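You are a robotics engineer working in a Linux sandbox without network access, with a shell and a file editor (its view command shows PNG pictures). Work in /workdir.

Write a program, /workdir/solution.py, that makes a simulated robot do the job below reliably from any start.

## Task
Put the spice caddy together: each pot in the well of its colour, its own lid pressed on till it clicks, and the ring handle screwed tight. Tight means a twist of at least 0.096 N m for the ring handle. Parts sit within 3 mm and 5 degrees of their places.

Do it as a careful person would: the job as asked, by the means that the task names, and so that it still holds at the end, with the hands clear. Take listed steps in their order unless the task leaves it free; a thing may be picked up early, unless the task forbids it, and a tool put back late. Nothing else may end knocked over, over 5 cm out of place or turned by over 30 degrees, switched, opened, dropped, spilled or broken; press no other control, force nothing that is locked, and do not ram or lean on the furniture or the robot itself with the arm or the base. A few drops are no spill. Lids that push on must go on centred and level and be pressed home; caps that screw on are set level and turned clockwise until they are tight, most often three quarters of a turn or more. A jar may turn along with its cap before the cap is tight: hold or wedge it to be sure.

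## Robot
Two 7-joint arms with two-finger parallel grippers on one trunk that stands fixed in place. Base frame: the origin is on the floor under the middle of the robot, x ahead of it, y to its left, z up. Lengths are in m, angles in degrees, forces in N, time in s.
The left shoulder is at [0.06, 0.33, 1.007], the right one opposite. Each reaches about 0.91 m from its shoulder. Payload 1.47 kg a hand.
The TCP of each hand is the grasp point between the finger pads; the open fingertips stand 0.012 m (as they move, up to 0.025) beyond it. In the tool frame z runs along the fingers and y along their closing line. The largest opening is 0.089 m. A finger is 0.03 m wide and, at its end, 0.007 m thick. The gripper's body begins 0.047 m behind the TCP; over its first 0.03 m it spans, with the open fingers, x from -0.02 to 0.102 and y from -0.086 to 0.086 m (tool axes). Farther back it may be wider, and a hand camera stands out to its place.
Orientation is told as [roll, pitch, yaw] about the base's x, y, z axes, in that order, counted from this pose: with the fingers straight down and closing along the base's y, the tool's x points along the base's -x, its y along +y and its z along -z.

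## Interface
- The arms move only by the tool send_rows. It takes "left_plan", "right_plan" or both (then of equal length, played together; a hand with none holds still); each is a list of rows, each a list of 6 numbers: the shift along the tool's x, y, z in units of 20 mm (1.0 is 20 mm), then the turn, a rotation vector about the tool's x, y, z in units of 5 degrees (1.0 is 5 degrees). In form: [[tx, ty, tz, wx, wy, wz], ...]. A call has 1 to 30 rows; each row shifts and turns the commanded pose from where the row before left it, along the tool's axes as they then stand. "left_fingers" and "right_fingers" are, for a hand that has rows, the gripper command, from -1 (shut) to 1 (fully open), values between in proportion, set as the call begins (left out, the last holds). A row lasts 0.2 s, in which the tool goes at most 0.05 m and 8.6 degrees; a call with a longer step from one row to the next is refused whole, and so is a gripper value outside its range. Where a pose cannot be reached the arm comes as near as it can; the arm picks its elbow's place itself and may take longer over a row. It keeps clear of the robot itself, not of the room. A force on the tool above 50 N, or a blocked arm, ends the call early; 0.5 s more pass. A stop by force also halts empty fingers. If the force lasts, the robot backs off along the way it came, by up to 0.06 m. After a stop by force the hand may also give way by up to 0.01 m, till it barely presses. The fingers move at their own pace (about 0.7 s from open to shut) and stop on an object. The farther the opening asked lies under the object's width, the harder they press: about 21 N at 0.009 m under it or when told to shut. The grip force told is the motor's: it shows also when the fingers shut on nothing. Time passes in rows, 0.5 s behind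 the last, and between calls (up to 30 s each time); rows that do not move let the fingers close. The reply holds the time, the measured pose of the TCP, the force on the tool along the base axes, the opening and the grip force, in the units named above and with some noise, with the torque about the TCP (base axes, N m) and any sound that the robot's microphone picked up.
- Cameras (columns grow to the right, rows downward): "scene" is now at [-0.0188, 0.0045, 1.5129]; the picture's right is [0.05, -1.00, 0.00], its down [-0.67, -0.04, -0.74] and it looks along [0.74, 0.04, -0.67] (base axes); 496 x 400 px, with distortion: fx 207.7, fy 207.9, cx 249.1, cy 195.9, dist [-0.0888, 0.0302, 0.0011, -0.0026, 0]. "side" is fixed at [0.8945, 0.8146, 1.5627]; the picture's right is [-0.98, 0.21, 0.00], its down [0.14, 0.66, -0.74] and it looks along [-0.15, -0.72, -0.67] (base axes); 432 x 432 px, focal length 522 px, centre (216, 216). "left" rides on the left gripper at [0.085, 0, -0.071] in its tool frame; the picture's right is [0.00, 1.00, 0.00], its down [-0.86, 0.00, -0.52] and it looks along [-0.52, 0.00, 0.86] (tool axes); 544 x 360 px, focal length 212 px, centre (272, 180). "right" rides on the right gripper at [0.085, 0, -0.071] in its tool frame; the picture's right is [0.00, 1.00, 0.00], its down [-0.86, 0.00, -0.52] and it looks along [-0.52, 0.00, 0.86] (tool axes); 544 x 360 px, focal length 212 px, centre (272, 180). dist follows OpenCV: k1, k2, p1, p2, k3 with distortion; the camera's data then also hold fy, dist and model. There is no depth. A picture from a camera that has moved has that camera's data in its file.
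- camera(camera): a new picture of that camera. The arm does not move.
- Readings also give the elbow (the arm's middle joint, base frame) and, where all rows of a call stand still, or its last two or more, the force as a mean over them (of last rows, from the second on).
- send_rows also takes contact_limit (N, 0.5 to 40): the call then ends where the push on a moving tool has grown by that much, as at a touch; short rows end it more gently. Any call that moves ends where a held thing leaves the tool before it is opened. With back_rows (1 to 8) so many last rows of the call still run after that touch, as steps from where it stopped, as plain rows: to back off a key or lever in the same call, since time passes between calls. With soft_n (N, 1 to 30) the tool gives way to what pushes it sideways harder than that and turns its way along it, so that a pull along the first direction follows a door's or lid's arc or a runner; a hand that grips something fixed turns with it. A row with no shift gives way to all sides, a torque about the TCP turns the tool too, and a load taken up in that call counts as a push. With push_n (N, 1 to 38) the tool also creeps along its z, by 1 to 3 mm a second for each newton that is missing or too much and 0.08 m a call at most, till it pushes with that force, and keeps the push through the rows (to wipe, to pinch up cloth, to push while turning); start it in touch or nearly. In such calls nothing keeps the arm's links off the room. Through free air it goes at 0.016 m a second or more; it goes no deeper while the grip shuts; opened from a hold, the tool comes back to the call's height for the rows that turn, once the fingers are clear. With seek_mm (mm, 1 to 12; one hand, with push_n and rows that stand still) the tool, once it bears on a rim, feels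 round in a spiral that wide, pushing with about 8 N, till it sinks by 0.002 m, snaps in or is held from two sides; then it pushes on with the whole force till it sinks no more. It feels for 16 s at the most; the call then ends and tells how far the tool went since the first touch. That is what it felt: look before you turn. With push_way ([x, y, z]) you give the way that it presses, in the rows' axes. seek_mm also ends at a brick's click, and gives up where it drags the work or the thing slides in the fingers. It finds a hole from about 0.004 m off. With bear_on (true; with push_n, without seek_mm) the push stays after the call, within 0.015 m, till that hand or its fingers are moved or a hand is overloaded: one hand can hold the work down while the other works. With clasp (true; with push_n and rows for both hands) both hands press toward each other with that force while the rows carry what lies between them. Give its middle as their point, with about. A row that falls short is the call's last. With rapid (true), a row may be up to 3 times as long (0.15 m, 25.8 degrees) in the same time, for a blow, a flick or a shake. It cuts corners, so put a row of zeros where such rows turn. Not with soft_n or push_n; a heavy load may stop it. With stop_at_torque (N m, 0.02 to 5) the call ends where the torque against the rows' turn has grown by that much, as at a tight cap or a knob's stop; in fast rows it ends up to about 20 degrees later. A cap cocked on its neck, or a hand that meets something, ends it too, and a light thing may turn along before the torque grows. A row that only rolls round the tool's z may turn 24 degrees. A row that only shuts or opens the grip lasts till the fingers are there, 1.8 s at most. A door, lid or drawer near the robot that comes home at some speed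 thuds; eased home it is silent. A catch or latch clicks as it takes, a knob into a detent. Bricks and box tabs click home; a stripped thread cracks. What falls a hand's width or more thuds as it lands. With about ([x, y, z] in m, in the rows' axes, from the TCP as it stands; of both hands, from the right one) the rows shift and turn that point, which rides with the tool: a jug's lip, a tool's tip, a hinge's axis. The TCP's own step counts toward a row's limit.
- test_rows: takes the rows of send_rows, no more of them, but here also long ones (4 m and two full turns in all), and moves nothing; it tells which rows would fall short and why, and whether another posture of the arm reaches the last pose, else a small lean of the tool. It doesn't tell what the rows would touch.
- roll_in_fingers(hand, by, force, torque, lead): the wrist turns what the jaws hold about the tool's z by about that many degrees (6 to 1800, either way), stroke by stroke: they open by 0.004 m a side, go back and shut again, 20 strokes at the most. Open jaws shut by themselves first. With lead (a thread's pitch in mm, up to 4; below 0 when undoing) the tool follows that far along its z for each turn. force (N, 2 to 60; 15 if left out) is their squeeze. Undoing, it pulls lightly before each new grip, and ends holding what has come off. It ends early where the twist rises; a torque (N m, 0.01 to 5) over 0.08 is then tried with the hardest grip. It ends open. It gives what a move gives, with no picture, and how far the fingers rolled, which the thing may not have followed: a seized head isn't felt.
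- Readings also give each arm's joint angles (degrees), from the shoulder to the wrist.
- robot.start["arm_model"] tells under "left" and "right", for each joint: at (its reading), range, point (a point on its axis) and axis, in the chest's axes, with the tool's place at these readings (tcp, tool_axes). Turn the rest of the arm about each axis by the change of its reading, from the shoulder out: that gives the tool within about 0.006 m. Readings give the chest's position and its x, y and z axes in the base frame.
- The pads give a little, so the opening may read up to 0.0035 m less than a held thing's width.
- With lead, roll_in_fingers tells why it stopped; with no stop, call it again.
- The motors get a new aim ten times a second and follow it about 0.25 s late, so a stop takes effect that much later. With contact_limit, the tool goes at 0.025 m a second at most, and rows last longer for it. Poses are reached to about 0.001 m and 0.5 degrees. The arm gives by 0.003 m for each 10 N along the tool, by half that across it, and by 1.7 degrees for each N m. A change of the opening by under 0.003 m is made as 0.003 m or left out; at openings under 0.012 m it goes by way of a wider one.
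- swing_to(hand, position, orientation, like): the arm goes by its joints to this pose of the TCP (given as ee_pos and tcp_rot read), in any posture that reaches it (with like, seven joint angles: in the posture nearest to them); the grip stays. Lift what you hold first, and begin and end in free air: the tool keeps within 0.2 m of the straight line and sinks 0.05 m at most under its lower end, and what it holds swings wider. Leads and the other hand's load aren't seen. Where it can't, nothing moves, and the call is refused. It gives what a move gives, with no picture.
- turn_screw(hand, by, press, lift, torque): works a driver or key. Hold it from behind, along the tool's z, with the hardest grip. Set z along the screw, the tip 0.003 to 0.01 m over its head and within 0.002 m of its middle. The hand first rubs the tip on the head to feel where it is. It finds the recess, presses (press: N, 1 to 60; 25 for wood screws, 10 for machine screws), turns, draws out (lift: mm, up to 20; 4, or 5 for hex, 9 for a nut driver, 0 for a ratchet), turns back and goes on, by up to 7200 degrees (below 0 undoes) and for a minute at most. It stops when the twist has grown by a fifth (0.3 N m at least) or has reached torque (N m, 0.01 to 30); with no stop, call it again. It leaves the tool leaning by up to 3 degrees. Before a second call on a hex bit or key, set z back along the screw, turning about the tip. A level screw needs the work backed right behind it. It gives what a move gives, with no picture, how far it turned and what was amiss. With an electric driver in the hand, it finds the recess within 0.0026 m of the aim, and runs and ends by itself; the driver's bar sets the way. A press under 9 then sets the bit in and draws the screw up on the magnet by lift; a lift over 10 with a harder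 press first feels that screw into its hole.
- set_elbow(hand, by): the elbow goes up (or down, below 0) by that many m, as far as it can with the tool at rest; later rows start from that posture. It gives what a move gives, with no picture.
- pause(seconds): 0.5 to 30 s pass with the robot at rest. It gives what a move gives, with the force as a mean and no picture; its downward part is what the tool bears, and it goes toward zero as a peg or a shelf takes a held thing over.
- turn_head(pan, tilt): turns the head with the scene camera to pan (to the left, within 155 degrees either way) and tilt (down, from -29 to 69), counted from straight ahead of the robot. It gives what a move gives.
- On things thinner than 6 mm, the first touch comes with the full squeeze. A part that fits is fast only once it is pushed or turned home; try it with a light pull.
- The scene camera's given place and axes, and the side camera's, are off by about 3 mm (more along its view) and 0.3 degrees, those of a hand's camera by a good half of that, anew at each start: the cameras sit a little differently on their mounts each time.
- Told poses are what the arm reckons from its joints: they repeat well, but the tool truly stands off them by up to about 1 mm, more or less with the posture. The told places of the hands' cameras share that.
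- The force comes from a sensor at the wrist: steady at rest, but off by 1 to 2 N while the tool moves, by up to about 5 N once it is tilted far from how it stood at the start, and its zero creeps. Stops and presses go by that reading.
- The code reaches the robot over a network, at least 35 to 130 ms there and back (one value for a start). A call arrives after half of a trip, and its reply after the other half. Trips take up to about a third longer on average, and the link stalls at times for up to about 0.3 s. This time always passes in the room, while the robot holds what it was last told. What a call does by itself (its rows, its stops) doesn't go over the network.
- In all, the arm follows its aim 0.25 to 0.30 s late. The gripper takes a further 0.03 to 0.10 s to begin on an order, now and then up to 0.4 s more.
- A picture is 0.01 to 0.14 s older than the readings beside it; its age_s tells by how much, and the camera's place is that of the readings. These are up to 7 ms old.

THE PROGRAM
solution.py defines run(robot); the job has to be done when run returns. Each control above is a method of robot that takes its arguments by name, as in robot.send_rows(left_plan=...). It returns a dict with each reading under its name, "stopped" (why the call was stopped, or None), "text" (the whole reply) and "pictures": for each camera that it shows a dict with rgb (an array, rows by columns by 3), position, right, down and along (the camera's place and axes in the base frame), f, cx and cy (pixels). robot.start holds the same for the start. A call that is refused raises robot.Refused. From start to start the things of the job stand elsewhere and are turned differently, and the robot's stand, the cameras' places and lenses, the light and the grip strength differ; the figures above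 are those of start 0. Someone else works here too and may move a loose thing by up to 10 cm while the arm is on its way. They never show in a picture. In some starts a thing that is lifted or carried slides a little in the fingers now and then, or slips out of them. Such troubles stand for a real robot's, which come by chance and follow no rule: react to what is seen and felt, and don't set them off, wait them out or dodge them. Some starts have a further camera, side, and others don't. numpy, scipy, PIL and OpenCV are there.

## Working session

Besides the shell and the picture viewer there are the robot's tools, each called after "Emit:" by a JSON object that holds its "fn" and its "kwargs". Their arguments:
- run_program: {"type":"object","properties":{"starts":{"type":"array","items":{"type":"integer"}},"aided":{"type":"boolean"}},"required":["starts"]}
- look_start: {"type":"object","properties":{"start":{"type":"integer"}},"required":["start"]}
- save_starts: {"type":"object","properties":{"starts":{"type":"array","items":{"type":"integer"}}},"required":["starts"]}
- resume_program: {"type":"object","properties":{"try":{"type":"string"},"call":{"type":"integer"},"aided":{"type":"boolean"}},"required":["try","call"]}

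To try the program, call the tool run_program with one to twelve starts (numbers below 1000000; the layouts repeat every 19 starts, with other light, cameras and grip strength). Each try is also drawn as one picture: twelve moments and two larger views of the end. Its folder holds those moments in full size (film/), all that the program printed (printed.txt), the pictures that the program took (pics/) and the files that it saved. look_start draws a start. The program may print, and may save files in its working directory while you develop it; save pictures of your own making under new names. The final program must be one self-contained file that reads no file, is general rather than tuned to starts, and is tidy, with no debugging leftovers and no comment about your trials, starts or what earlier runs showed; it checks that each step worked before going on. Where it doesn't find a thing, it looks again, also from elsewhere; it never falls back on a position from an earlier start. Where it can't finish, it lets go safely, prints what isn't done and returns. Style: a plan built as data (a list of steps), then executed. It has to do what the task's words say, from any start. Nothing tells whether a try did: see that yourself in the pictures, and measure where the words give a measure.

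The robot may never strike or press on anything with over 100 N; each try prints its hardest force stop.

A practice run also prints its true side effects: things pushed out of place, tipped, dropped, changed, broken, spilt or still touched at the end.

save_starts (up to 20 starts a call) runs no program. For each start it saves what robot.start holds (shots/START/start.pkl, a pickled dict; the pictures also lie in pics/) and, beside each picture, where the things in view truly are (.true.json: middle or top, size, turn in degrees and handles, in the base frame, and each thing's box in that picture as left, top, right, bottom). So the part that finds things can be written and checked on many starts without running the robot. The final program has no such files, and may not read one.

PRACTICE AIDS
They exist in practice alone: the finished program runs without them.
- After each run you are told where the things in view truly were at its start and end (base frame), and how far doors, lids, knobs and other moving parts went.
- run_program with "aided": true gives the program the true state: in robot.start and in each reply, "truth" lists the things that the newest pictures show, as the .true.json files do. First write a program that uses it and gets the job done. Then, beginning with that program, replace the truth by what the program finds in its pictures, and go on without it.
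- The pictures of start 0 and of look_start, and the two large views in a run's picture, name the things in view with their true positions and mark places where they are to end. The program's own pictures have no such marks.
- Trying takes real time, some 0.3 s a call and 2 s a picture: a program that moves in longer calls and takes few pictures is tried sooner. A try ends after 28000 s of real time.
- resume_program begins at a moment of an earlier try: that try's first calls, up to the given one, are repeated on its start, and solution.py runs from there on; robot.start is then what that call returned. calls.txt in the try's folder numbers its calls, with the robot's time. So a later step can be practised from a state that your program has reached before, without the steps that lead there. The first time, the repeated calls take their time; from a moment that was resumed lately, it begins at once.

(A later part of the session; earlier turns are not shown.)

```bash
cd /workdir; cut -c1-250 runs/014_start17/log.txt | awk '/=====/{n++} n==11' | tail -22; grep -n "snap" runs/014_start17/log.txt | cut -c1-220
```

```text
244 fingers<screw_handle l t=433.1 [670.1, 177.2, 867.7] [-0.3, 20.0, 120.6] F [-0.2, -0.9, 0.9] Mz 0.04 o 0.0581 {'fingers': 0.3}  
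245 screw_handle l t=436.1 [667.4, 166.2, 867.3] [-0.1, 20.0, -149.4] F [-0.9, -1.3, -0.6] Mz 0.02 o 0.0581   
246 fingers<screw_handle l t=437.8 [667.5, 166.0, 868.4] [-0.1, 20.1, -149.5] F [-2.0, -1.1, 2.6] Mz 0.0 o 0.0371 {'fingers': -1.0}  
247 screw_handle l t=440.8 [670.3, 177.9, 869.1] [-0.3, 19.6, 120.6] F [0.4, 2.7, 4.5] Mz 0.05 o 0.0363 {'stop_at_torque': 0.12}  
248 fingers<screw_handle l t=442.6 [670.1, 178.2, 869.2] [-0.3, 19.6, 120.6] F [-0.2, -0.1, 1.0] Mz 0.01 o 0.0581 {'fingers': 0.3}  
249 screw_handle l t=445.8 [667.8, 166.6, 868.1] [0.0, 19.9, -149.6] F [-1.0, -1.0, -0.4] Mz 0.02 o 0.0581   
250 fingers<screw_handle l t=446.9 [667.8, 166.3, 868.2] [0.0, 19.9, -149.6] F [-0.9, -1.2, -0.3] Mz 0.02 o 0.0062 {'fingers': -1.0}  
251 screw_handle l t=449.9 [670.4, 177.3, 868.0] [-0.3, 20.0, 120.7] F [5.7, 1.9, 1.0] Mz 0.09 o 0.0062 {'stop_at_torque': 0.12}  
252 fingers<screw_handle l t=451.5 [669.9, 177.2, 868.0] [-0.2, 19.9, 120.7] F [0.3, -0.4, 1.0] Mz 0.01 o 0.0585 {'fingers': 0.3}  
253 screw_handle l t=454.5 [667.6, 166.9, 867.5] [-0.2, 20.1, -149.3] F [-0.6, -0.8, -0.2] Mz 0.03 o 0.0585   
254 fingers<screw_handle l t=455.7 [667.4, 166.1, 868.6] [-0.1, 20.1, -149.4] F [-1.3, -1.8, 2.4] Mz 0.01 o 0.0367 {'fingers': -1.0}  
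255 screw_handle l t=458.6 [669.9, 178.8, 871.7] [-0.5, 19.9, 120.5] F [-2.2, 3.4, 7.9] Mz -0.01 o 0.0339 {'stop_at_torque': 0.12}  
256 fingers<screw_handle l t=460.2 [669.8, 178.9, 871.8] [-0.7, 19.9, 120.3] F [-0.3, -0.8, 0.6] Mz 0.04 o 0.0581 {'fingers': 0.3}  
257 screw_handle l t=463.2 [666.7, 167.3, 868.0] [0.1, 19.9, -149.1] F [-1.0, -0.9, -0.3] Mz 0.01 o 0.0581   
258 fingers<screw_handle l t=464.4 [667.0, 166.3, 868.4] [-0.1, 19.9, -149.5] F [-0.1, -1.7, -0.4] Mz -0.08 o 0.0062 {'fingers': -1.0}  
259 screw_handle l t=465.2 [667.2, 168.2, 868.3] [-0.1, 20.0, -149.8] F [-0.3, 1.1, -0.4] Mz -0.13 o 0.0062 {'stop_at_torque': 0.12} ['stopped in row 2 (left hand): the torque grew by the amount asked; the commanded pose is now the measured one'] 
260 screw_handle l t=466.6 [666.9, 168.5, 868.3] [0.0, 20.0, -152.6] F [1.2, 1.8, -0.2] Mz 0.19 o 0.0062   
261 screw_handle l t=468.0 [667.0, 168.6, 868.4] [0.0, 20.0, -155.3] F [-1.9, 2.5, 0.9] Mz 0.21 o 0.0062   
262 screw_handle l t=469.4 [666.9, 167.8, 868.1] [0.3, 20.1, -157.8] F [-0.8, 1.3, 0.6] Mz 0.58 o 0.0062   
263 fingers<screw_handle l t=470.5 [666.5, 167.4, 868.2] [0.2, 20.1, -158.9] F [-0.9, -0.9, 0.0] Mz 0.03 o 0.0577 {'fingers': 0.3}  
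264 rest<screw_handle l t=471.7 [666.5, 167.4, 868.2] [0.2, 20.1, -158.9] F [-1.1, -0.7, 0.0] Mz 0.01 o 0.0577   
265 glide<screw_handle l t=472.9 [666.8, 168.7, 938.4] [0.2, 20.1, -158.9] F [-0.6, -0.4, -0.2] Mz 0.01 o 0.0577   
94:88 lower<close_lid r t=148.3 [703.5, 130.9, 834.8] [-0.5, 32.6, -150.2] F [-1.4, -1.0, 1.3] Mz 0.03 o 0.016 {'contact_limit': 18} ['heard: snap', "stopped in row 13 (right hand): the force on the tool changed by as mu
113:106 lower<close_lid l t=177.6 [705.3, 205.5, 834.6] [0.0, 31.4, 164.8] F [-1.3, -1.3, 2.0] Mz 0.11 o 0.016 {'contact_limit': 18} ['heard: snap', "stopped in row 10 (left hand): the force on the tool changed by as muc
131:123 lower<close_lid l t=201.4 [635.7, 209.6, 834.7] [0.4, 31.3, 164.4] F [-1.4, -1.5, 1.5] Mz 0.1 o 0.0156 {'contact_limit': 18} ['heard: snap', "stopped in row 9 (left hand): the force on the tool changed by as much
162:152 lower<close_lid r t=248.7 [634.2, 134.0, 834.9] [0.0, 31.9, -134.9] F [-1.8, -1.6, 0.6] Mz 0.01 o 0.016 {'contact_limit': 18} ['heard: snap', "stopped in row 11 (right hand): the force on the tool changed by as m
```

```bash
cd /workdir; ls; ls runs; wc -l src/* dev/*; cat src/a_base.py
```

```text
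dev
log.txt
pics
runs
shots
solution.py
src
start0
002_start0
004_start0
004_start10
004_start17
004_start3
005_start3
006_start3
007_start3
008_start3
009_start3
010_start3
011_start3
012_start3
013_start3
014_start0
014_start17
     142 src/a_base.py
     144 src/c_arm.py
     415 src/d_job.py
      39 dev/e1.py
      14 dev/e10.py
      20 dev/e2.py
      46 dev/e3.py
      24 dev/e4.py
      31 dev/e5.py
      21 dev/e6.py
      16 dev/e7.py
      18 dev/e8.py
      11 dev/e9.py
      63 dev/fcal.py
       2 dev/lg
      50 dev/lib0.py
     109 dev/lib1.py
      43 dev/logwrap.py
   11582 dev/m.png
    9818 dev/m0.png
    9919 dev/m1.png
   11361 dev/m2.png
      14 dev/mont.py
      14 dev/mont2.py
      17 dev/show.py
    8536 dev/side0.png
       8 dev/summ.py
       9 dev/t.py
      26 dev/truthvision.py
      44 dev/vw.py
   52556 total
"""Puts the spice caddy together: pots into their wells, lids pressed on, ring handle screwed tight.

Lengths are in metres, angles in degrees, forces in newtons. Everything is found with the hand cameras.
"""
from itertools import product
from typing import NamedTuple

import cv2
import numpy as np
from scipy.optimize import least_squares, minimize
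from scipy.spatial.transform import Rotation

UP = np.array([0.0, 0.0, 1.0])
TABLE = 0.75
COLOURS = ("blue", "white", "red", "green")     # anticlockwise round the plate, the first on its x axis
WELL_CIRCLE = 0.05                              # from the plate's middle to a well's
WELL_FLOOR = 0.004                              # over the table
LID_SEAT = 0.0345                               # a closed lid's underside over its pot's
THREAD_START = 0.013                            # the flange over the table where the thread takes
PITCH = 0.001
RING_MIDDLE = 0.085                             # over the flange
LYING_SLOPE = 4.6                               # of the handle's axis when it lies on the table

# Outlines as (radius, height) from the underside up. The handle's ring is not part of its outline.
OUTLINE = {kind: np.array(points) / 1000 for kind, points in {
    "plate": [(84, 0), (84, 10)],
    "pot": [(18, 0), (18, 6), (25, 9.5), (25, 37), (25.5, 37), (25.5, 40)],
    "lid": [(22, 0), (22, 5.5), (26, 5.5), (26, 7.5), (23.7, 7.5), (20, 13), (15, 16.3), (4.5, 18.5),
            (4.5, 24), (8, 25), (8, 33), (0, 38)],
    "handle": [(11.5, 0), (11.5, 3.5), (7.3, 10), (6.7, 21), (8, 30), (4.7, 60), (6.5, 64.5), (4, 68)],
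}.items()}
RING_RADIUS, RING_TUBE = 0.01575, 0.0036


class Setback(Exception):
    """A step went wrong in a way that another attempt may put right."""


# ---------------------------------------------------------------- geometry

def way(angle):
    return np.array([np.cos(np.radians(angle)), np.sin(np.radians(angle)), 0.0])


def bearing(vector):
    return float(np.degrees(np.arctan2(vector[1], vector[0])))


def wrap(angle):
    return (angle + 180) % 360 - 180


def turn(axis, angle):
    return Rotation.from_rotvec(np.asarray(axis, float) * angle, degrees=True).as_matrix()


def at_height(point, z):
    return np.array([point[0], point[1], z])


def apart(a, b):
    """Level distance."""
    return np.linalg.norm((np.asarray(a) - b)[..., :2], axis=-1)


class Pose(NamedTuple):
    p: np.ndarray
    R: np.ndarray

    def __matmul__(self, other):
        return Pose(self.place(other.p), self.R @ other.R)

    def inverse(self):
        return Pose(-self.p @ self.R, self.R.T)

    def place(self, points):
        return self.p + np.asarray(points) @ self.R.T

    def shifted(self, by):
        return Pose(self.p + by, self.R)

    def raised(self, by):
        return self.shifted(UP * by)

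    def turned(self, R, about):
        return Pose(about + R @ (self.p - about), R @ self.R)


def upright(base, yaw=0.0):
    return Pose(np.asarray(base, float), turn(UP, yaw))


def lying(base, direction, slope):
    """A thing's z axis points toward `direction` and dips by `slope`; its x axis is level."""
    return Pose(np.asarray(base, float), turn(UP, direction + 90) @ turn([1, 0, 0], 90 + slope))


def tool_axes(heading, tilt):
    """Fingers down and leaning by `tilt` toward `heading`, which is also the camera's side."""
    return turn(UP, heading) @ turn([0, -1, 0], tilt) @ np.diag([1.0, -1.0, -1.0])


class Thing(NamedTuple):
    """A part. Its pose has the origin in the middle of its underside and z along its axis."""
    kind: str
    colour: str
    pose: Pose

    @property
    def name(self):
        return f"{self.colour} {self.kind}".strip()

    @property
    def stands(self):
        return self.pose.R[2, 2] > 0.9

    @property
    def middle(self):
        return self.pose.place(UP * (0.052 if self.kind == "handle" else OUTLINE[self.kind][-1, 1] / 2))

    def at(self, pose):
        return self._replace(pose=pose)

    def bulk(self):
        """Upright cylinders (x, y, radius, top) that together hold the thing."""
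        discs = {"plate": [(0.084, 0.010), (0.012, 0.017)], "pot": [(0.0255, 0.005), (0.0255, 0.040)],
                 "lid": [(0.026, 0.013), (0.008, 0.038)],
                 "handle": [(0.0115, 0.005), (0.01, 0.03), (0.01, 0.055), (0.02, 0.085), (0.012, 0.104)]}
        radii, heights = np.array(discs[self.kind]).T
        centres = self.pose.place(np.outer(heights, UP))
        return np.c_[centres[:, :2], radii, centres[:, 2] + radii * np.hypot(*self.pose.R[:2, 2])]


def well_of(plate, colour):
    return plate.pose.place(WELL_CIRCLE * way(90 * COLOURS.index(colour)) + UP * WELL_FLOOR)


def fingertip(opening):
    """How far the fingertips stand beyond the TCP."""
    return np.sqrt(0.055 ** 2 - (opening / 2 - 0.008) ** 2) - 0.0297
```

```bash
cd /workdir; cat src/c_arm.py; cat dev/truthvision.py; cat dev/logwrap.py
```

```text
# ---------------------------------------------------------------- the arms

WIDE = 0.089
CAMERA = np.array([0.085, 0.0, -0.0706])        # in the tool frame
WRIST_BACK, WRIST_ASIDE, ARM_LENGTH = 0.2468, 0.0757, 0.649
TOLD_AXES = np.diag([-1.0, 1.0, -1.0])
STILL = [0.0] * 6


def hand_points(opening):
    """Outer points of the fingers, the gripper's body and the wrist, in the tool frame."""
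    half, tip = opening / 2, fingertip(opening)
    fingers = [(x, side * (half + out), tip - back) for x, side in product((-0.015, 0, 0.015), (-1, 1))
               for out, back in ((0, 0), (0.008, 0), (0.012, 0.015), (0.017, 0.03), (0.026, 0.045))]
    body = product((-0.02, 0.02, 0.06, 0.102), np.linspace(-0.086, 0.086, 7), (-0.047, -0.077))
    wrist = product((-0.05, 0.05), (-0.05, 0, 0.05), (-0.11, -0.15, -0.19))
    elbowward = product((-0.13, 0.05), (-0.06, 0, 0.06), (-0.22, -0.27))
    return np.array([*fingers, *body, *wrist, *elbowward])


def clearance(points, bulks):
    """The least distance of points from a set of upright cylinders."""
    if not len(bulks):
        return np.inf
    aside = apart(points[:, None, :2], bulks[:, :2]) - bulks[:, 2]
    return np.maximum(aside, points[:, 2:] - bulks[:, 3]).min()


class Arm:
    """One arm. `aim` follows the commanded pose that the rows act on; `pose` is the measured one."""

    def __init__(self, robot, side, readings):
        self.robot, self.side, self.readings = robot, side, readings
        self.sign = 1 if side == "left" else -1
        self.shoulder = np.array([0.06, 0.33 * self.sign, 1.007])
        self.parking = Pose(np.array([0.47, 0.44 * self.sign, 1.07]), tool_axes(0, 31))
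        self.aim = self.pose
        self.load = None                        # the thing held, with its pose in the tool frame
        self.sounds = ""
        self.camera_shift = None

    def reading(self, name):
        return np.array(self.readings[f"{self.side}_{name}"], float)

    @property
    def pose(self):
        rotation = Rotation.from_euler("xyz", self.reading("tcp_rot"), degrees=True)
        return Pose(self.reading("ee_pos"), rotation.as_matrix() @ TOLD_AXES)

    @property
    def opening(self):
        return float(self.reading("opening"))

    def radial(self, point):
        return bearing(point - self.shoulder)

    def slack(self, pose):
        """How much farther the arm could stretch at this pose."""
        wrist = pose.place([0, 0, -WRIST_BACK]) - self.shoulder
        along = wrist @ pose.R[:, 2]
        return ARM_LENGTH - np.hypot(along, np.sqrt(wrist @ wrist - along ** 2) - WRIST_ASIDE)

    def lean_and_heading(self, pose):
        """The tool's lean as a level rotation vector, and its heading within half a turn of radial."""
        axis = np.cross(pose.R[:, 2], UP)
        sine = np.linalg.norm(axis)
        lean = axis / max(sine, 1e-9) * np.degrees(np.arctan2(sine, -pose.R[2, 2]))
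        radial = self.radial(pose.p)
        return np.r_[lean[:2], radial + wrap(bearing(turn(lean, -1) @ pose.R[:, 0]) - radial)]

    def between(self, start, end, step=0.045, angle=8.0):
        """Evenly spaced poses after `start`, up to `end`."""
        a, b = self.lean_and_heading(start), self.lean_and_heading(end)
        count = int(np.ceil(max(np.linalg.norm(end.p - start.p) / step, np.linalg.norm(b - a) / angle, 1e-3)))
        poses = []
        for share in np.arange(1, count + 1) / count:
            x, y, heading = a + (b - a) * share
            poses.append(Pose(start.p + (end.p - start.p) * share, turn([x, y, 0], 1) @ tool_axes(heading, 0)))
        return poses

    def call(self, control, **arguments):
        reply = getattr(self.robot, control)(**arguments)
        self.readings.update(reply)
        self.sounds += " ".join(line for line in reply["text"].splitlines() if line.startswith("heard"))
        return reply

    def send(self, rows, opening=None, **options):
        if opening is not None:
            options[f"{self.side}_fingers"] = float(np.clip(2 * opening / WIDE - 1, -1, 1))
        return self.call("send_rows", **{f"{self.side}_plan": rows}, **options)

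    def move(self, stops, step=0.045, still=0, **options):
        """Goes through the stops. Returns False where a limit given in the options ended the move."""
        poses = [self.aim]
        for stop in stops:
            poses += self.between(poses[-1], stop, step)
        steps = [a.inverse() @ b for a, b in zip(poses, poses[1:])]
        rows = [np.r_[s.p / 0.02, Rotation.from_matrix(s.R).as_rotvec(degrees=True) / 5].tolist() for s in steps]
        rows += [STILL] * still
        for first in range(0, len(rows), 30):
            reply = self.send(rows[first:first + 30], **options)
            if reply["stopped"] or "out of reach" in reply["text"]:
                self.aim = self.pose
                why = reply["stopped"] or "out of reach"
                if "as much as was asked" in why or "the amount asked" in why:
                    return False
                raise Setback(f"the {self.side} arm stopped: {why}")
        self.aim = poses[-1]
        return True

    def glide(self, stops, **options):
        """A move that ends in free air, where the measured pose tells what the commanded one is."""
        self.move(stops, still=1, **options)
        error = self.pose.p - self.aim.p
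        if np.linalg.norm(error) > 0.002:
            self.aim = self.pose
        else:
            self.aim = self.aim.shifted(0.3 * error)

    def lower(self, pose, limit, step=0.005, **options):
        """Goes straight down to the pose. Returns False where it met more than `limit` on the way."""
        if self.move([pose], step, contact_limit=limit, **options):
            return True
        self.aim = Pose(at_height(pose.p, self.pose.p[2]), pose.R)
        return False

    def fingers(self, opening):
        self.send([STILL], opening)

    def rest(self):
        self.send([STILL] * 3)

    def unfold(self):
        """Takes the posture that leaves the last joint most play either way."""
        self.glide([self.aim.raised(max(0.0, 1.08 - self.aim.p[2]))], opening=WIDE)
        angles = Rotation.from_matrix(self.parking.R @ TOLD_AXES).as_euler("xyz", degrees=True)
        self.call("swing_to", hand=self.side, position=self.parking.p.tolist(), orientation=angles.tolist(),
                  like=[-10.0, -25.0, 0.0, 135.0, 0.0, 40.0, 0.0])
        self.aim = self.parking

    def look(self):
        return View(self.robot.camera(camera=self.side)["pictures"][self.side], self.opening, self.camera_shift)


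class View:
    def __init__(s, picture, opening, shift): s.truth = picture['truth']
def from_truth(t):
    n = t['name']; c = np.array(t['centre'], float); w = n.split()
    if n == 'caddy plate': return Thing('plate', '', upright(at_height(c, TABLE), t['yaw'] + 45))
    if n == 'ring handle':
        if t['tilt'] < 20: return Thing('handle', '', upright(c - UP * .052, t['yaw']))
        P = lying(c, t['yaw'] - 90, t['tilt'] - 90); return Thing('handle', '', P.shifted(-P.R[:, 2] * .052))
    if t.get('tilt', 99) > 20: return None
    if n.endswith('spice pot'): return Thing('pot', w[0], upright(c - UP * .02))
    if n.endswith('pot lid'): return Thing('lid', w[0], upright(c - UP * .019))
def find_things(view): return [x for x in map(from_truth, view.truth) if x]
def refine(view, thing, others=(), load=None):
    for t in find_things(view):
        if t.name == thing.name and apart(t.middle, thing.middle) < .015:
            return t if t.kind in ('plate', 'handle') else t.at(Pose(t.pose.p, thing.pose.R))
def in_hand(view, load): return load
class Room:
    def __init__(s): s.places = []
    def note(s, view):
        for t in find_things(view):
            if t.kind == 'lid' and t.pose.p[2] < .752 and all(apart(t.pose.p, q) > .02 for q in s.places): s.places.append(at_height(t.pose.p, TABLE))
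    def spots(s, bulks, near):
        c = s.places + [(a + b) / 2 for i, a in enumerate(s.places) for b in s.places[:i]]
        return [(p, apart(p, near) / .2) for p in c if p[0] > .555 and clearance(p[None], bulks) > .06]


# ------------- development logging
import pickle as _pk, sys as _sys, time as _time, traceback as _tb, builtins as _bi
_log = open('log.txt', 'w')
def LOG(*a): _log.write(' '.join(map(str, a)) + '\n'); _log.flush()
def print(*a): _bi.print(*a); LOG('PRINT', *a)
np.set_printoptions(suppress=True, linewidth=200, precision=4)
def _who():
    f = _sys._getframe(2); out = []
    while f:
        if f.f_code.co_name not in ('call', 'send', 'move', 'run', '_run', 'carry_out', '<module>', 'look', 'pass_over', 'bring') and f.f_globals is globals(): out.append(f.f_code.co_name)
        f = f.f_back
    return '<'.join(out[:3])
class _Spy:
    def __init__(s, r): s.r = r; s.start = r.start; s.Refused = r.Refused; s.n = 0; s.job = None; s.t = _time.process_time()
    def __getattr__(s, name):
        def f(**kw):
            cpu = _time.process_time() - s.t
            rep = getattr(s.r, name)(**kw); s.n += 1; who = _who()
            if name == 'camera':
                p = rep['pictures'][kw['camera']]; p['truth'] = rep.get('truth') or []
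                arm = [a for a in s.job.arms if a.side == kw['camera']][0]
                d = {k: v for k, v in p.items() if k != 'rgb'}; d['png'] = cv2.imencode('.png', np.asarray(p['rgb']))[1]
                T = lambda t: t and (t.kind, t.colour, t.pose.p, t.pose.R)
                d.update(who=who, cam=kw['camera'], opening=arm.opening, tool=tuple(arm.pose), load=T(arm.load), things=[T(t) for t in s.job.things.values()], mounted=set(s.job.mounted), shift=arm.camera_shift)
                _pk.dump(d, open(f'v{s.n:03d}.pkl', 'wb')); LOG(s.n, 'camera', kw['camera'], who, f'cpu={cpu:.1f}' if cpu > .5 else '')
            else:
                h = kw.get('hand') or ('left' if 'left_plan' in kw else 'right')
                extra = [l[:150] for l in rep['text'].split('\n') if not l.startswith(('left_', 'right_', 'chest', 'head', 'clock')) and 'joints allow' not in l]
                opt = {k.replace(h + '_', ''): round(v, 2) for k, v in kw.items() if isinstance(v, (int, float))}
                LOG(s.n, who, h[0], f"t={rep['clock']}", (np.array(rep[h + '_ee_pos']) * 1e3).round(1).tolist(), rep[h + '_tcp_rot'], 'F', rep[h + '_wrist_force'], 'Mz', rep[h + '_moment'][2], 'o', rep[h + '_opening'], opt or '', extra or '', f'cpu={cpu:.1f}' if cpu > .5 else '')
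            s.t = _time.process_time()
            return rep
        return f
_Job_init = Job.__init__
def _init(self, robot): _Job_init(self, robot); robot.job = self
Job.__init__ = _init
_carry = carry_out
def carry_out(job, step): LOG('=====', step.what); return _carry(job, step)
_run = run
def run(robot):
    try: _run(_Spy(robot))
    except Exception: LOG(_tb.format_exc()); raise
```

```bash
cd /workdir; cat src/d_job.py
```

```text
# ---------------------------------------------------------------- grips

HOVER = 0.055
STAND_UP_TILT = 56
STROKE = 90
TIGHT = 0.16                                    # N m asked of the ring handle, with a margin
YAWS = range(0, 360, 15)


class Grip(NamedTuple):
    pose: Pose                                  # of the tool, in the thing's frame
    width: float                                # what the fingers close on
    opening: float                              # on the way in and out
    cost: float


def corner_grip(corner, R, width):
    """The tool pose that puts the pads' low corner at a point."""
    return Pose(corner - R @ [-0.015, 0, fingertip(width)], R)


def ring_grip(heading, tilt, width):
    R = tool_axes(heading, tilt)
    return Pose(UP * RING_MIDDLE - R[:, 2] * (fingertip(width) - 0.007), R)


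def shaft_grip(handle, heading, tilt, roll):
    """Grips a lying handle by the bulge of its shaft, the fingertips just clear of the table."""
    width, opening, bulge = 0.0155, 0.034, handle.pose.place(UP * 0.032)
    R = turn(way(heading), roll) @ tool_axes(heading, tilt)
    slope = np.tan(np.radians(max(tilt, 1)))
    behind = (min(0.007 / slope, 0.03 * np.cos(np.radians(tilt))) - 0.007 * slope) / 2
    pose = corner_grip(bulge - way(heading) * behind, R, width)
    tips = pose.place([(x, y, fingertip(width)) for x in (-0.015, 0.015) for y in (-0.024, 0.024)])
    across = np.cross(R[:, 1], way(heading))
    pose = pose.shifted(across / across[2] * (bulge[2] - 0.007 - tips[:, 2].min()))
    return Grip(handle.pose.inverse() @ pose, width, opening, abs(roll) / 4 + abs(tilt - 25) / 30)


def grips_for(thing):
    if thing.kind == "handle" and thing.stands:
        return [Grip(ring_grip(heading, tilt, 0.007), 0.007, 0.036, (tilt - 20) / 6)
                for heading, tilt in product((0, 180), (20, 26, 32, 38))]
    if thing.kind == "handle":
        direction = bearing(thing.pose.R[:, 2])
        return [shaft_grip(thing, direction + end, tilt, roll)
                for end, tilt, roll in product((0, 180), (0, 12, 25, 35, 45), range(-20, 21, 5))]
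    width, opening, behind, height = {"pot": (0.05, 0.064, 0.003, 0.015), "lid": (0.016, 0.04, 0.007, 0.0195)}[thing.kind]
    return [Grip(corner_grip(UP * height - way(heading) * behind, tool_axes(heading, tilt), width), width, opening,
                 (tilt - 31) / 6) for heading, tilt in product(YAWS, (31, 38, 45))]


def stand_up_grip(handle):
    return shaft_grip(handle, bearing(-handle.pose.R[:, 2]), STAND_UP_TILT, 0)._replace(cost=0.0)


class Move(NamedTuple):
    cost: float
    arm: Arm
    grip: Grip
    goal: Pose                                  # of the thing


# ---------------------------------------------------------------- the job

SURVEY = {"left": [(0.62, 0.12), (0.62, 0.32)], "right": [(0.62, -0.12), (0.62, -0.32)]}


class Job:
    def __init__(self, robot):
        readings = dict(robot.start)
        self.arms = [Arm(robot, side, readings) for side in ("left", "right")]
        self.things = {}                        # by name, as last seen
        self.mounted = set()
        self.room = Room()

    # ---- finding things

    def survey(self, arm, point):
        """Looks down on the table from high above a point and notes what is there."""
        R = tool_axes(0, 28)
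        self.travel(arm, Pose(at_height(point, TABLE + 0.40) - R @ CAMERA, R), WIDE)
        view = arm.look()
        self.room.note(view)
        seen = {thing.name: thing for thing in find_things(view) if thing.name not in self.mounted}
        for thing in seen.values():
            self.note(thing)
        return seen

    def note(self, thing):
        """Remembers a thing. What is mounted on the plate goes along with the plate."""
        if thing.kind == "plate" and "plate" in self.things:
            change = thing.pose @ self.things["plate"].pose.inverse()
            for name in self.mounted:
                self.things[name] = self.things[name].at(change @ self.things[name].pose)
        self.things[thing.name] = thing

    def find(self, name):
        """Looks for a thing, first from near where it was last, then from the other viewpoints."""
        last = self.things[name].pose.p if name in self.things else np.array([0.62, 0.0, TABLE])
        viewpoints = [(arm, point) for arm in self.arms for point in SURVEY[arm.side]]
        for arm, point in sorted(viewpoints, key=lambda v: abs(apart(last[:2], v[1]) - 0.14)):
            seen = self.survey(arm, point)
            if name in seen:
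                return seen[name]
        raise Setback(f"the {name} is nowhere to be seen")

    def bulks(self, but=""):
        return np.vstack([np.zeros((0, 4))] + [t.bulk() for name, t in self.things.items() if name != but])

    # ---- choosing how to move a thing

    @staticmethod
    def effort(arm, pose, opening, bulks):
        """How awkward a tool pose is: infinite where it is out of reach or in something's way."""
        slack = min(arm.slack(pose), arm.slack(pose.raised(HOVER)))
        if slack < 0.006:
            return np.inf
        twist = abs(arm.lean_and_heading(pose)[2] - arm.radial(pose.p))
        clear = clearance(pose.place(hand_points(opening)), bulks)
        if twist > 140 or clear < -0.002:
            return np.inf
        return twist / 60 + max(0.0, 0.025 - slack) / 0.008 + max(0.0, 0.01 - clear) / 0.002

    def choose(self, thing, grips, goals):
        """The easiest way to take a thing to one of the goals; goals(arm, grip) gives (pose, cost) pairs."""
        bulks, best = self.bulks(but=thing.name), None
        starts = [(grip.cost + self.effort(arm, thing.pose @ grip.pose, grip.opening, bulks), arm, grip)
                  for arm, grip in product(self.arms, grips)]
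        for cost, arm, grip in sorted(starts, key=lambda start: start[0]):
            if cost >= (best.cost - 0.5 if best else np.inf):
                break
            for goal, extra in goals(arm, grip):
                total = cost + extra + self.effort(arm, goal @ grip.pose, grip.opening, bulks)
                if total < (best.cost if best else np.inf):
                    best = Move(total, arm, grip, goal)
        return best

    def seat_of(self, thing):
        plate = self.things["plate"]
        if thing.kind == "pot":
            return well_of(plate, thing.colour)
        if thing.kind == "lid":
            return self.things[f"{thing.colour} pot"].pose.place(UP * LID_SEAT)
        return plate.pose.place(UP * THREAD_START)

    def move_to_seat(self, thing):
        seat = self.seat_of(thing)

        def goals(arm, grip):
            if thing.kind != "handle":
                return [(upright(seat, yaw), 0.0) for yaw in YAWS]
            first = upright(seat, arm.radial(seat) + STROKE / 2 - bearing(grip.pose.R[:, 0]))
            last = first.turned(turn(UP, -STROKE), seat)
            return [(first, self.effort(arm, last @ grip.pose, grip.opening, []))]

        return self.choose(thing, grips_for(thing), goals) if thing.stands else None

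    def move_to_stopover(self, thing):
        """A move to a bare place on the table from which the thing is easier to take further."""
        spots = self.room.spots(self.bulks(but=thing.name), thing.middle)
        bulks = self.bulks(but=thing.name)
        yaws = YAWS if thing.kind == "handle" else [0]
        onward = [(pose, self.move_to_seat(thing.at(pose)), cost)
                  for (spot, cost), yaw in product(spots, yaws) for pose in [upright(spot, yaw)]]
        standing = [(pose.turned(turn(UP, yaw), pose.p), cost + move.cost) for pose, move, cost in onward if move
                    for yaw in ([0] if thing.kind == "handle" else YAWS)]
        if thing.stands:
            return self.choose(thing, grips_for(thing), lambda arm, grip: standing)
        move = self.choose(thing, [stand_up_grip(thing)], lambda arm, grip: standing)
        if move:
            return move
        laid = []
        for (spot, cost), yaw in product(spots, YAWS):
            handle = thing.at(lying(spot - way(yaw) * 0.052 + UP * 0.0115, yaw, LYING_SLOPE))
            grip = stand_up_grip(handle)
            laid.append((handle.pose, cost + min(self.effort(arm, handle.pose @ grip.pose, grip.opening, bulks)
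                                                 for arm in self.arms)))
        laid = sorted(laid, key=lambda goal: goal[1])[:60]
        return self.choose(thing, grips_for(thing), lambda arm, grip: laid)

    # ---- moving things

    def travel(self, arm, goal, opening=None):
        """Takes the hand to a pose, over whatever is in the way, with the other hand parked."""
        for other in self.arms:
            if other is not arm and apart(other.aim.p, other.parking.p) > 0.01:
                self.pass_over(other, other.parking)
        self.pass_over(arm, goal, opening)

    def pass_over(self, arm, goal, opening=None):
        points = hand_points(max(arm.opening, opening or 0.0))
        bulks = self.bulks(but=arm.load.name if arm.load else "")
        if arm.load:
            rims = [r * way(a) + UP * z for r, z in OUTLINE[arm.load.kind] for a in range(0, 360, 60)]
            points = np.vstack([points, arm.load.pose.place(rims)])
        bulks = np.vstack([bulks, [0, 0, 9, TABLE + 0.005]])
        for level in np.arange(min(arm.aim.p[2], goal.p[2]), TABLE + 0.35, 0.01):
            ends = [pose.raised(max(0.0, level - pose.p[2])) for pose in (arm.aim, goal)]
            if all(clearance(pose.place(points), bulks) > 0.01 for pose in arm.between(*ends, step=0.015)):
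                break
        else:
            ends = []
        arm.glide([*ends, goal], step=0.03 if arm.load else 0.045, opening=opening)

    def pick(self, thing, move):
        arm, grip = move.arm, move.grip
        self.travel(arm, (thing.pose @ grip.pose).raised(HOVER), WIDE)
        seen = refine(arm.look(), thing)
        if not seen:
            raise Setback(f"the {thing.name} is not where it was")
        self.note(seen)
        pose = seen.pose @ grip.pose
        arm.glide([pose.raised(HOVER - 0.01)], opening=grip.opening)
        if not arm.lower(pose, 8):
            raise Setback(f"the fingers met something on the way to the {thing.name}")
        arm.fingers(0)
        if abs(arm.opening - grip.width) > 0.004:
            raise Setback(f"the fingers did not get the {thing.name}")
        held = arm.pose.inverse() @ seen.pose
        pinched = held.place(grip.pose.p)
        arm.load = seen.at(held.shifted([0, -pinched[1], 0]))
        arm.glide([pose.raised(0.03)], step=0.015)

    def let_go(self, arm, opening):
        """Opens the fingers and draws them up, clear of the thing."""
        thing = arm.load.at(arm.pose @ arm.load.pose)
        arm.fingers(opening)
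        arm.load = None
        self.note(thing)
        arm.glide([arm.pose.raised(HOVER + 0.015 if thing.kind != "handle" else 0.1)])

    def set_down(self, move):
        arm = move.arm
        pose = move.goal @ arm.load.pose.inverse()
        self.travel(arm, pose.raised(0.015))
        if not arm.lower(pose.raised(-0.0015), 6, step=0.003) and arm.pose.p[2] > pose.p[2] + 0.008:
            raise Setback(f"something is in the way of the {arm.load.name}")
        self.let_go(arm, max(move.grip.opening, 0.06 if arm.load.kind == "handle" else 0.0))

    def aim_at_seat(self, move):
        """Sights the seat and the held thing in one picture. Returns the tool pose that joins the two."""
        arm, goal = move.arm, move.goal
        pose = goal @ arm.load.pose.inverse()
        lift = max(0.025, TABLE + 0.055 - goal.p[2]) if arm.load.kind != "handle" else 0.08
        self.travel(arm, pose.shifted(UP * lift - way(bearing(pose.R[:, 0])) * 0.05))
        view = arm.look()
        if abs(arm.opening - move.grip.width) > 0.004:
            raise Setback(f"the {arm.load.name} has slipped out")
        arm.load = in_hand(view, arm.load)
        plate = refine(view, self.things["plate"], [self.things[name] for name in self.mounted], arm.load)
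        if not plate:
            raise Setback("the plate is not where it was")
        self.note(plate)
        if arm.load.kind == "lid":
            pot = refine(view, self.things[f"{arm.load.colour} pot"], [], arm.load)
            if not pot:
                raise Setback(f"the {arm.load.colour} pot is not in its well")
            self.note(pot)
        return Pose(self.seat_of(arm.load), goal.R) @ arm.load.pose.inverse()

    def insert(self, move):
        """Lowers the held thing into its seat, and feels for the seat if it comes to rest on the edge."""
        arm = move.arm
        pose = self.aim_at_seat(move)
        self.travel(arm, pose.raised(0.016))
        arm.lower(pose.raised(-0.002), 10, step=0.003, still=2)
        if arm.pose.p[2] - pose.p[2] > 0.009:
            raise Setback(f"something is in the way of the {arm.load.name}")
        if arm.pose.p[2] - pose.p[2] > 0.0022:
            arm.send([STILL] * 5, push_n=9, seek_mm=4, push_way=(-arm.aim.R[2]).tolist())
            arm.aim = arm.pose.raised(-0.006)
        if arm.pose.p[2] - pose.p[2] > 0.003:
            raise Setback(f"the {arm.load.name} did not go in")

    def bring(self, name):
        """Takes a part to its seat, by way of a stopover if need be. Returns the move if it arrived."""
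        thing = self.find(name)
        if "plate" not in self.things:
            self.find("plate")
        move = self.move_to_seat(thing)
        if move:
            self.pick(thing, move)
            self.insert(move)
            return move
        move = self.move_to_stopover(thing)
        if not move:
            raise Setback(f"there is no way to take hold of the {name}")
        self.pick(thing, move)
        self.set_down(move)
        return None

    # ---- the steps of the plan; each returns whether it is done

    def get_ready(self):
        for arm in self.arms:
            arm.unfold()
        for arm in reversed(self.arms):
            self.survey(arm, SURVEY[arm.side][0])
        return True

    def seat_pot(self, colour):
        move = self.bring(f"{colour} pot")
        if not move:
            return False
        self.let_go(move.arm, move.grip.opening - 0.003)
        return self.confirm(move.arm, f"{colour} pot")

    def close_lid(self, colour):
        for arm in self.arms:
            arm.sounds = ""
        move = self.bring(f"{colour} lid")
        if not move:
            return False
        arm = move.arm
        for force in (18, 24, 30):
            if "snap" not in arm.sounds:
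                arm.lower(arm.aim.raised(-0.035), force, step=0.002)
        self.let_go(arm, move.grip.opening)
        return "snap" in arm.sounds and self.confirm(arm, f"{colour} lid")

    def start_handle(self):
        self.handle_move = self.bring("handle")
        return bool(self.handle_move)

    def screw_handle(self):
        arm = self.handle_move.arm
        self.mounted.add("handle")
        axis = (arm.pose @ arm.load.pose).p
        tilt = np.degrees(np.arccos(-arm.aim.R[2, 2]))
        heading = bearing(arm.aim.R[:, 0])
        arm.rest()
        for stroke in range(24):
            width = (0.007, 0.039)[stroke % 2]
            arc = [upright(axis - UP * PITCH * (stroke * STROKE + angle) / 360) @ ring_grip(heading - angle, tilt, width)
                   for angle in np.linspace(0, STROKE, 13)]
            if stroke:
                arm.fingers(0.058)
                arm.load = None
                arm.move(arc[-2::-1])
                arm.fingers(0)
            if not arm.move(arc[1:], stop_at_torque=0.12):
                break
        for _ in range(12):
            arm.move([arm.aim.turned(turn(UP, -3), axis)], still=3)
            if arm.reading("moment")[2] > 0.22:
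                break
        arm.fingers(0.058)
        arm.rest()
        arm.glide([arm.aim.raised(0.07)])
        return True

    def confirm(self, arm, name):
        """Checks by eye that a part sits in its seat."""
        arm.fingers(WIDE)
        thing = self.things[name]
        seat = self.seat_of(thing)
        seen = refine(arm.look(), thing.at(upright(seat)))
        if not seen or apart(seen.pose.p, seat) > 0.003:
            return False
        self.note(seen)
        self.mounted.add(name)
        return True

    def recover(self):
        for arm in self.arms:
            if arm.load and arm.opening > 0.004:
                arm.lower(arm.aim.raised(-0.15), 5)
            arm.load = None
            if arm.aim.p[2] < TABLE + 0.2:
                arm.fingers(min(WIDE, arm.opening + 0.02))
                arm.glide([arm.aim.raised(0.08)])

    def stand_clear(self):
        for arm in self.arms:
            self.pass_over(arm, arm.parking, WIDE)
        return True


class Step(NamedTuple):
    what: str
    action: object
    arguments: tuple = ()
    attempts: int = 5


PLAN = [
    Step("get ready and look over the table", Job.get_ready),
    *(Step(f"put the {colour} pot in its well", Job.seat_pot, (colour,)) for colour in COLOURS),
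    *(Step(f"press the {colour} lid on", Job.close_lid, (colour,)) for colour in COLOURS),
    Step("set the ring handle on the stud", Job.start_handle, attempts=8),
    Step("screw the ring handle tight", Job.screw_handle),
    Step("draw the hands back", Job.stand_clear),
]


def carry_out(job, step):
    for _ in range(step.attempts):
        try:
            if step.action(job, *step.arguments):
                return True
        except Setback as setback:
            print(f"{step.what}: {setback}")
            job.recover()
    return False


def run(robot):
    job = Job(robot)
    for index, step in enumerate(PLAN):
        if not carry_out(job, step):
            job.stand_clear()
            print("Not done: " + "; ".join(left.what for left in PLAN[index:]))
            return
    print("The spice caddy is together.")
```

```bash
cd /workdir; cat dev/vw.py; cat dev/show.py
```

```text
import sys; sys.path.insert(0,'dev')
from show import *
from lib1 import told, way, rot, UP
from scipy.ndimage import map_coordinates, gaussian_filter
from scipy.optimize import least_squares
np.set_printoptions(suppress=True,linewidth=200,precision=4)
def L(run,n):
    p=pickle.load(open(f'runs/{run}/{n}.pkl','rb'))
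    p.setdefault('cam','left' if n.startswith(('pl_','pot_')) else 'right')
    return p
class V:
    def __init__(s,p,shift=(0,0,0)):
        s.pic=p; s.rgb=p['rgb'].astype(np.float32); h=p['cam']
        s.R=told(p['read'][h+'_tcp_rot']); s.t=np.array(p['read'][h+'_ee_pos']); s.open=p['read'][h+'_opening']
        s.A=np.array([p['right'],p['down'],p['along']]); s.p0=np.array(p['position']); s.p=s.p0+s.R@np.array(shift)
    def proj(s,X):
        q=(X-s.p)@s.A.T
        return s.pic['f']*q[...,:2]/q[...,2:]+[s.pic['cx']-.5,s.pic['cy']-.5]
def fedges(yi,zt=.01058,ext=0):
    xf,xn,yo,yo2,zt2=-.01453,.01134,.00999,.01099,.01441+ext; zt+=ext
    E=[]
    for s in (-1,1):
        for a,b,n in [((-.012,yi,zt),(.011,yi,zt),10),((xf,yi,zt-.028),(xf,yi,zt-.004),10),((xn,yi+.003,zt2),(xn,yi+.006,zt2),4),((xn,yi+yo,zt-.002),(xn,yi+yo,zt-.012),8),((xn,yi+yo2,zt-.017),(xn,yi+yo2,zt-.027),8)]:
            a=np.array(a)*[1,s,1];b=np.array(b)*[1,s,1]
            for t in np.linspace(0,1,n): E.append((a+(b-a)*t,(b-a)/np.linalg.norm(b-a),[0,s*(yi+.003),zt-.015]))
    return [np.array(x) for x in zip(*E)]
def calib(p):
    v=V(p); X,T,I=fedges(v.open/2); W=lambda X: v.t+X@v.R.T
    Lm=np.log(gaussian_filter(v.rgb.mean(2),.6)+20); x=np.zeros(4)
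    def pr(x,X): v.p=v.p0+v.R@x[:3]*1e-3; return v.proj(W(X))
    for k in (10,6,3,3):
        u=pr(x,X); t=pr(x,X+T*1e-4)-u; n=np.c_[t[:,1],-t[:,0]]; n/=np.linalg.norm(n,axis=1)[:,None]; n*=np.sign(((u-pr(x,I))*n).sum(1))[:,None]
        s=np.arange(-k,k+.01,.25); q=u[:,None]+n[:,None]*s[None,:,None]
        d=gaussian_filter(np.gradient(map_coordinates(Lm,[q[...,1],q[...,0]],order=1),axis=1),(0,2))
        m=u+n*s[d.argmax(1)][:,None]
        r=least_squares(lambda x:np.r_[((pr(x,X)-m)*n).sum(1)+x[3],x[3]*.5],x,loss='soft_l1',f_scale=.3); x=r.x
    return x[:3]*1e-3,np.median(abs(r.fun))
def rect(v,o,e1,e2,r1,r2,k=10):
    a=np.arange(r1[0]*k,r1[1]*k)/k; b=np.arange(r2[1]*k,r2[0]*k,-1)/k
    X=o+(a[None,:,None]*e1+b[:,None,None]*e2)*1e-3; u=v.proj(X).astype(np.float32)
    im=cv2.remap(v.pic['rgb'][:,:,::-1],u[...,0],u[...,1],cv2.INTER_CUBIC)
    for x in range(int(np.ceil(r1[0]/5))*5,r1[1],5):
        for y in range(int(np.ceil(r2[0]/5))*5,r2[1],5): cv2.circle(im,(int((x-r1[0])*k),int((r2[1]-y)*k)),2 if x%10==0 and y%10==0 else 1,(255,0,255) if x and y else (0,0,255),-1)
    return im
import pickle, sys, cv2, numpy as np
def crop(p, box=None, k=2):
    im = p['rgb'][:, :, ::-1]
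    if box: im = im[box[1]:box[3], box[0]:box[2]]
    return cv2.resize(im, None, fx=k, fy=k, interpolation=cv2.INTER_CUBIC)
def grid(ims, n):
    h = max(i.shape[0] for i in ims); w = max(i.shape[1] for i in ims)
    ims = [cv2.copyMakeBorder(i, 0, h - i.shape[0], 0, w - i.shape[1], 0) for i in ims]
    while len(ims) % n: ims.append(np.zeros_like(ims[0]))
    return np.vstack([np.hstack(ims[i:i + n]) for i in range(0, len(ims), n)])
if __name__ == '__main__':
    d = sys.argv[1]; k = float(sys.argv[2]); n = int(sys.argv[3]); box = eval(sys.argv[4])
    ims = []
    for nm in sys.argv[5:]:
        im = crop(pickle.load(open(f'{d}/{nm}.pkl', 'rb')), box, k)
        cv2.putText(im, nm, (5, 20), 0, 0.6, (0, 255, 255), 2); ims.append(im)
    cv2.imwrite('dev/m.png', grid(ims, n))
```

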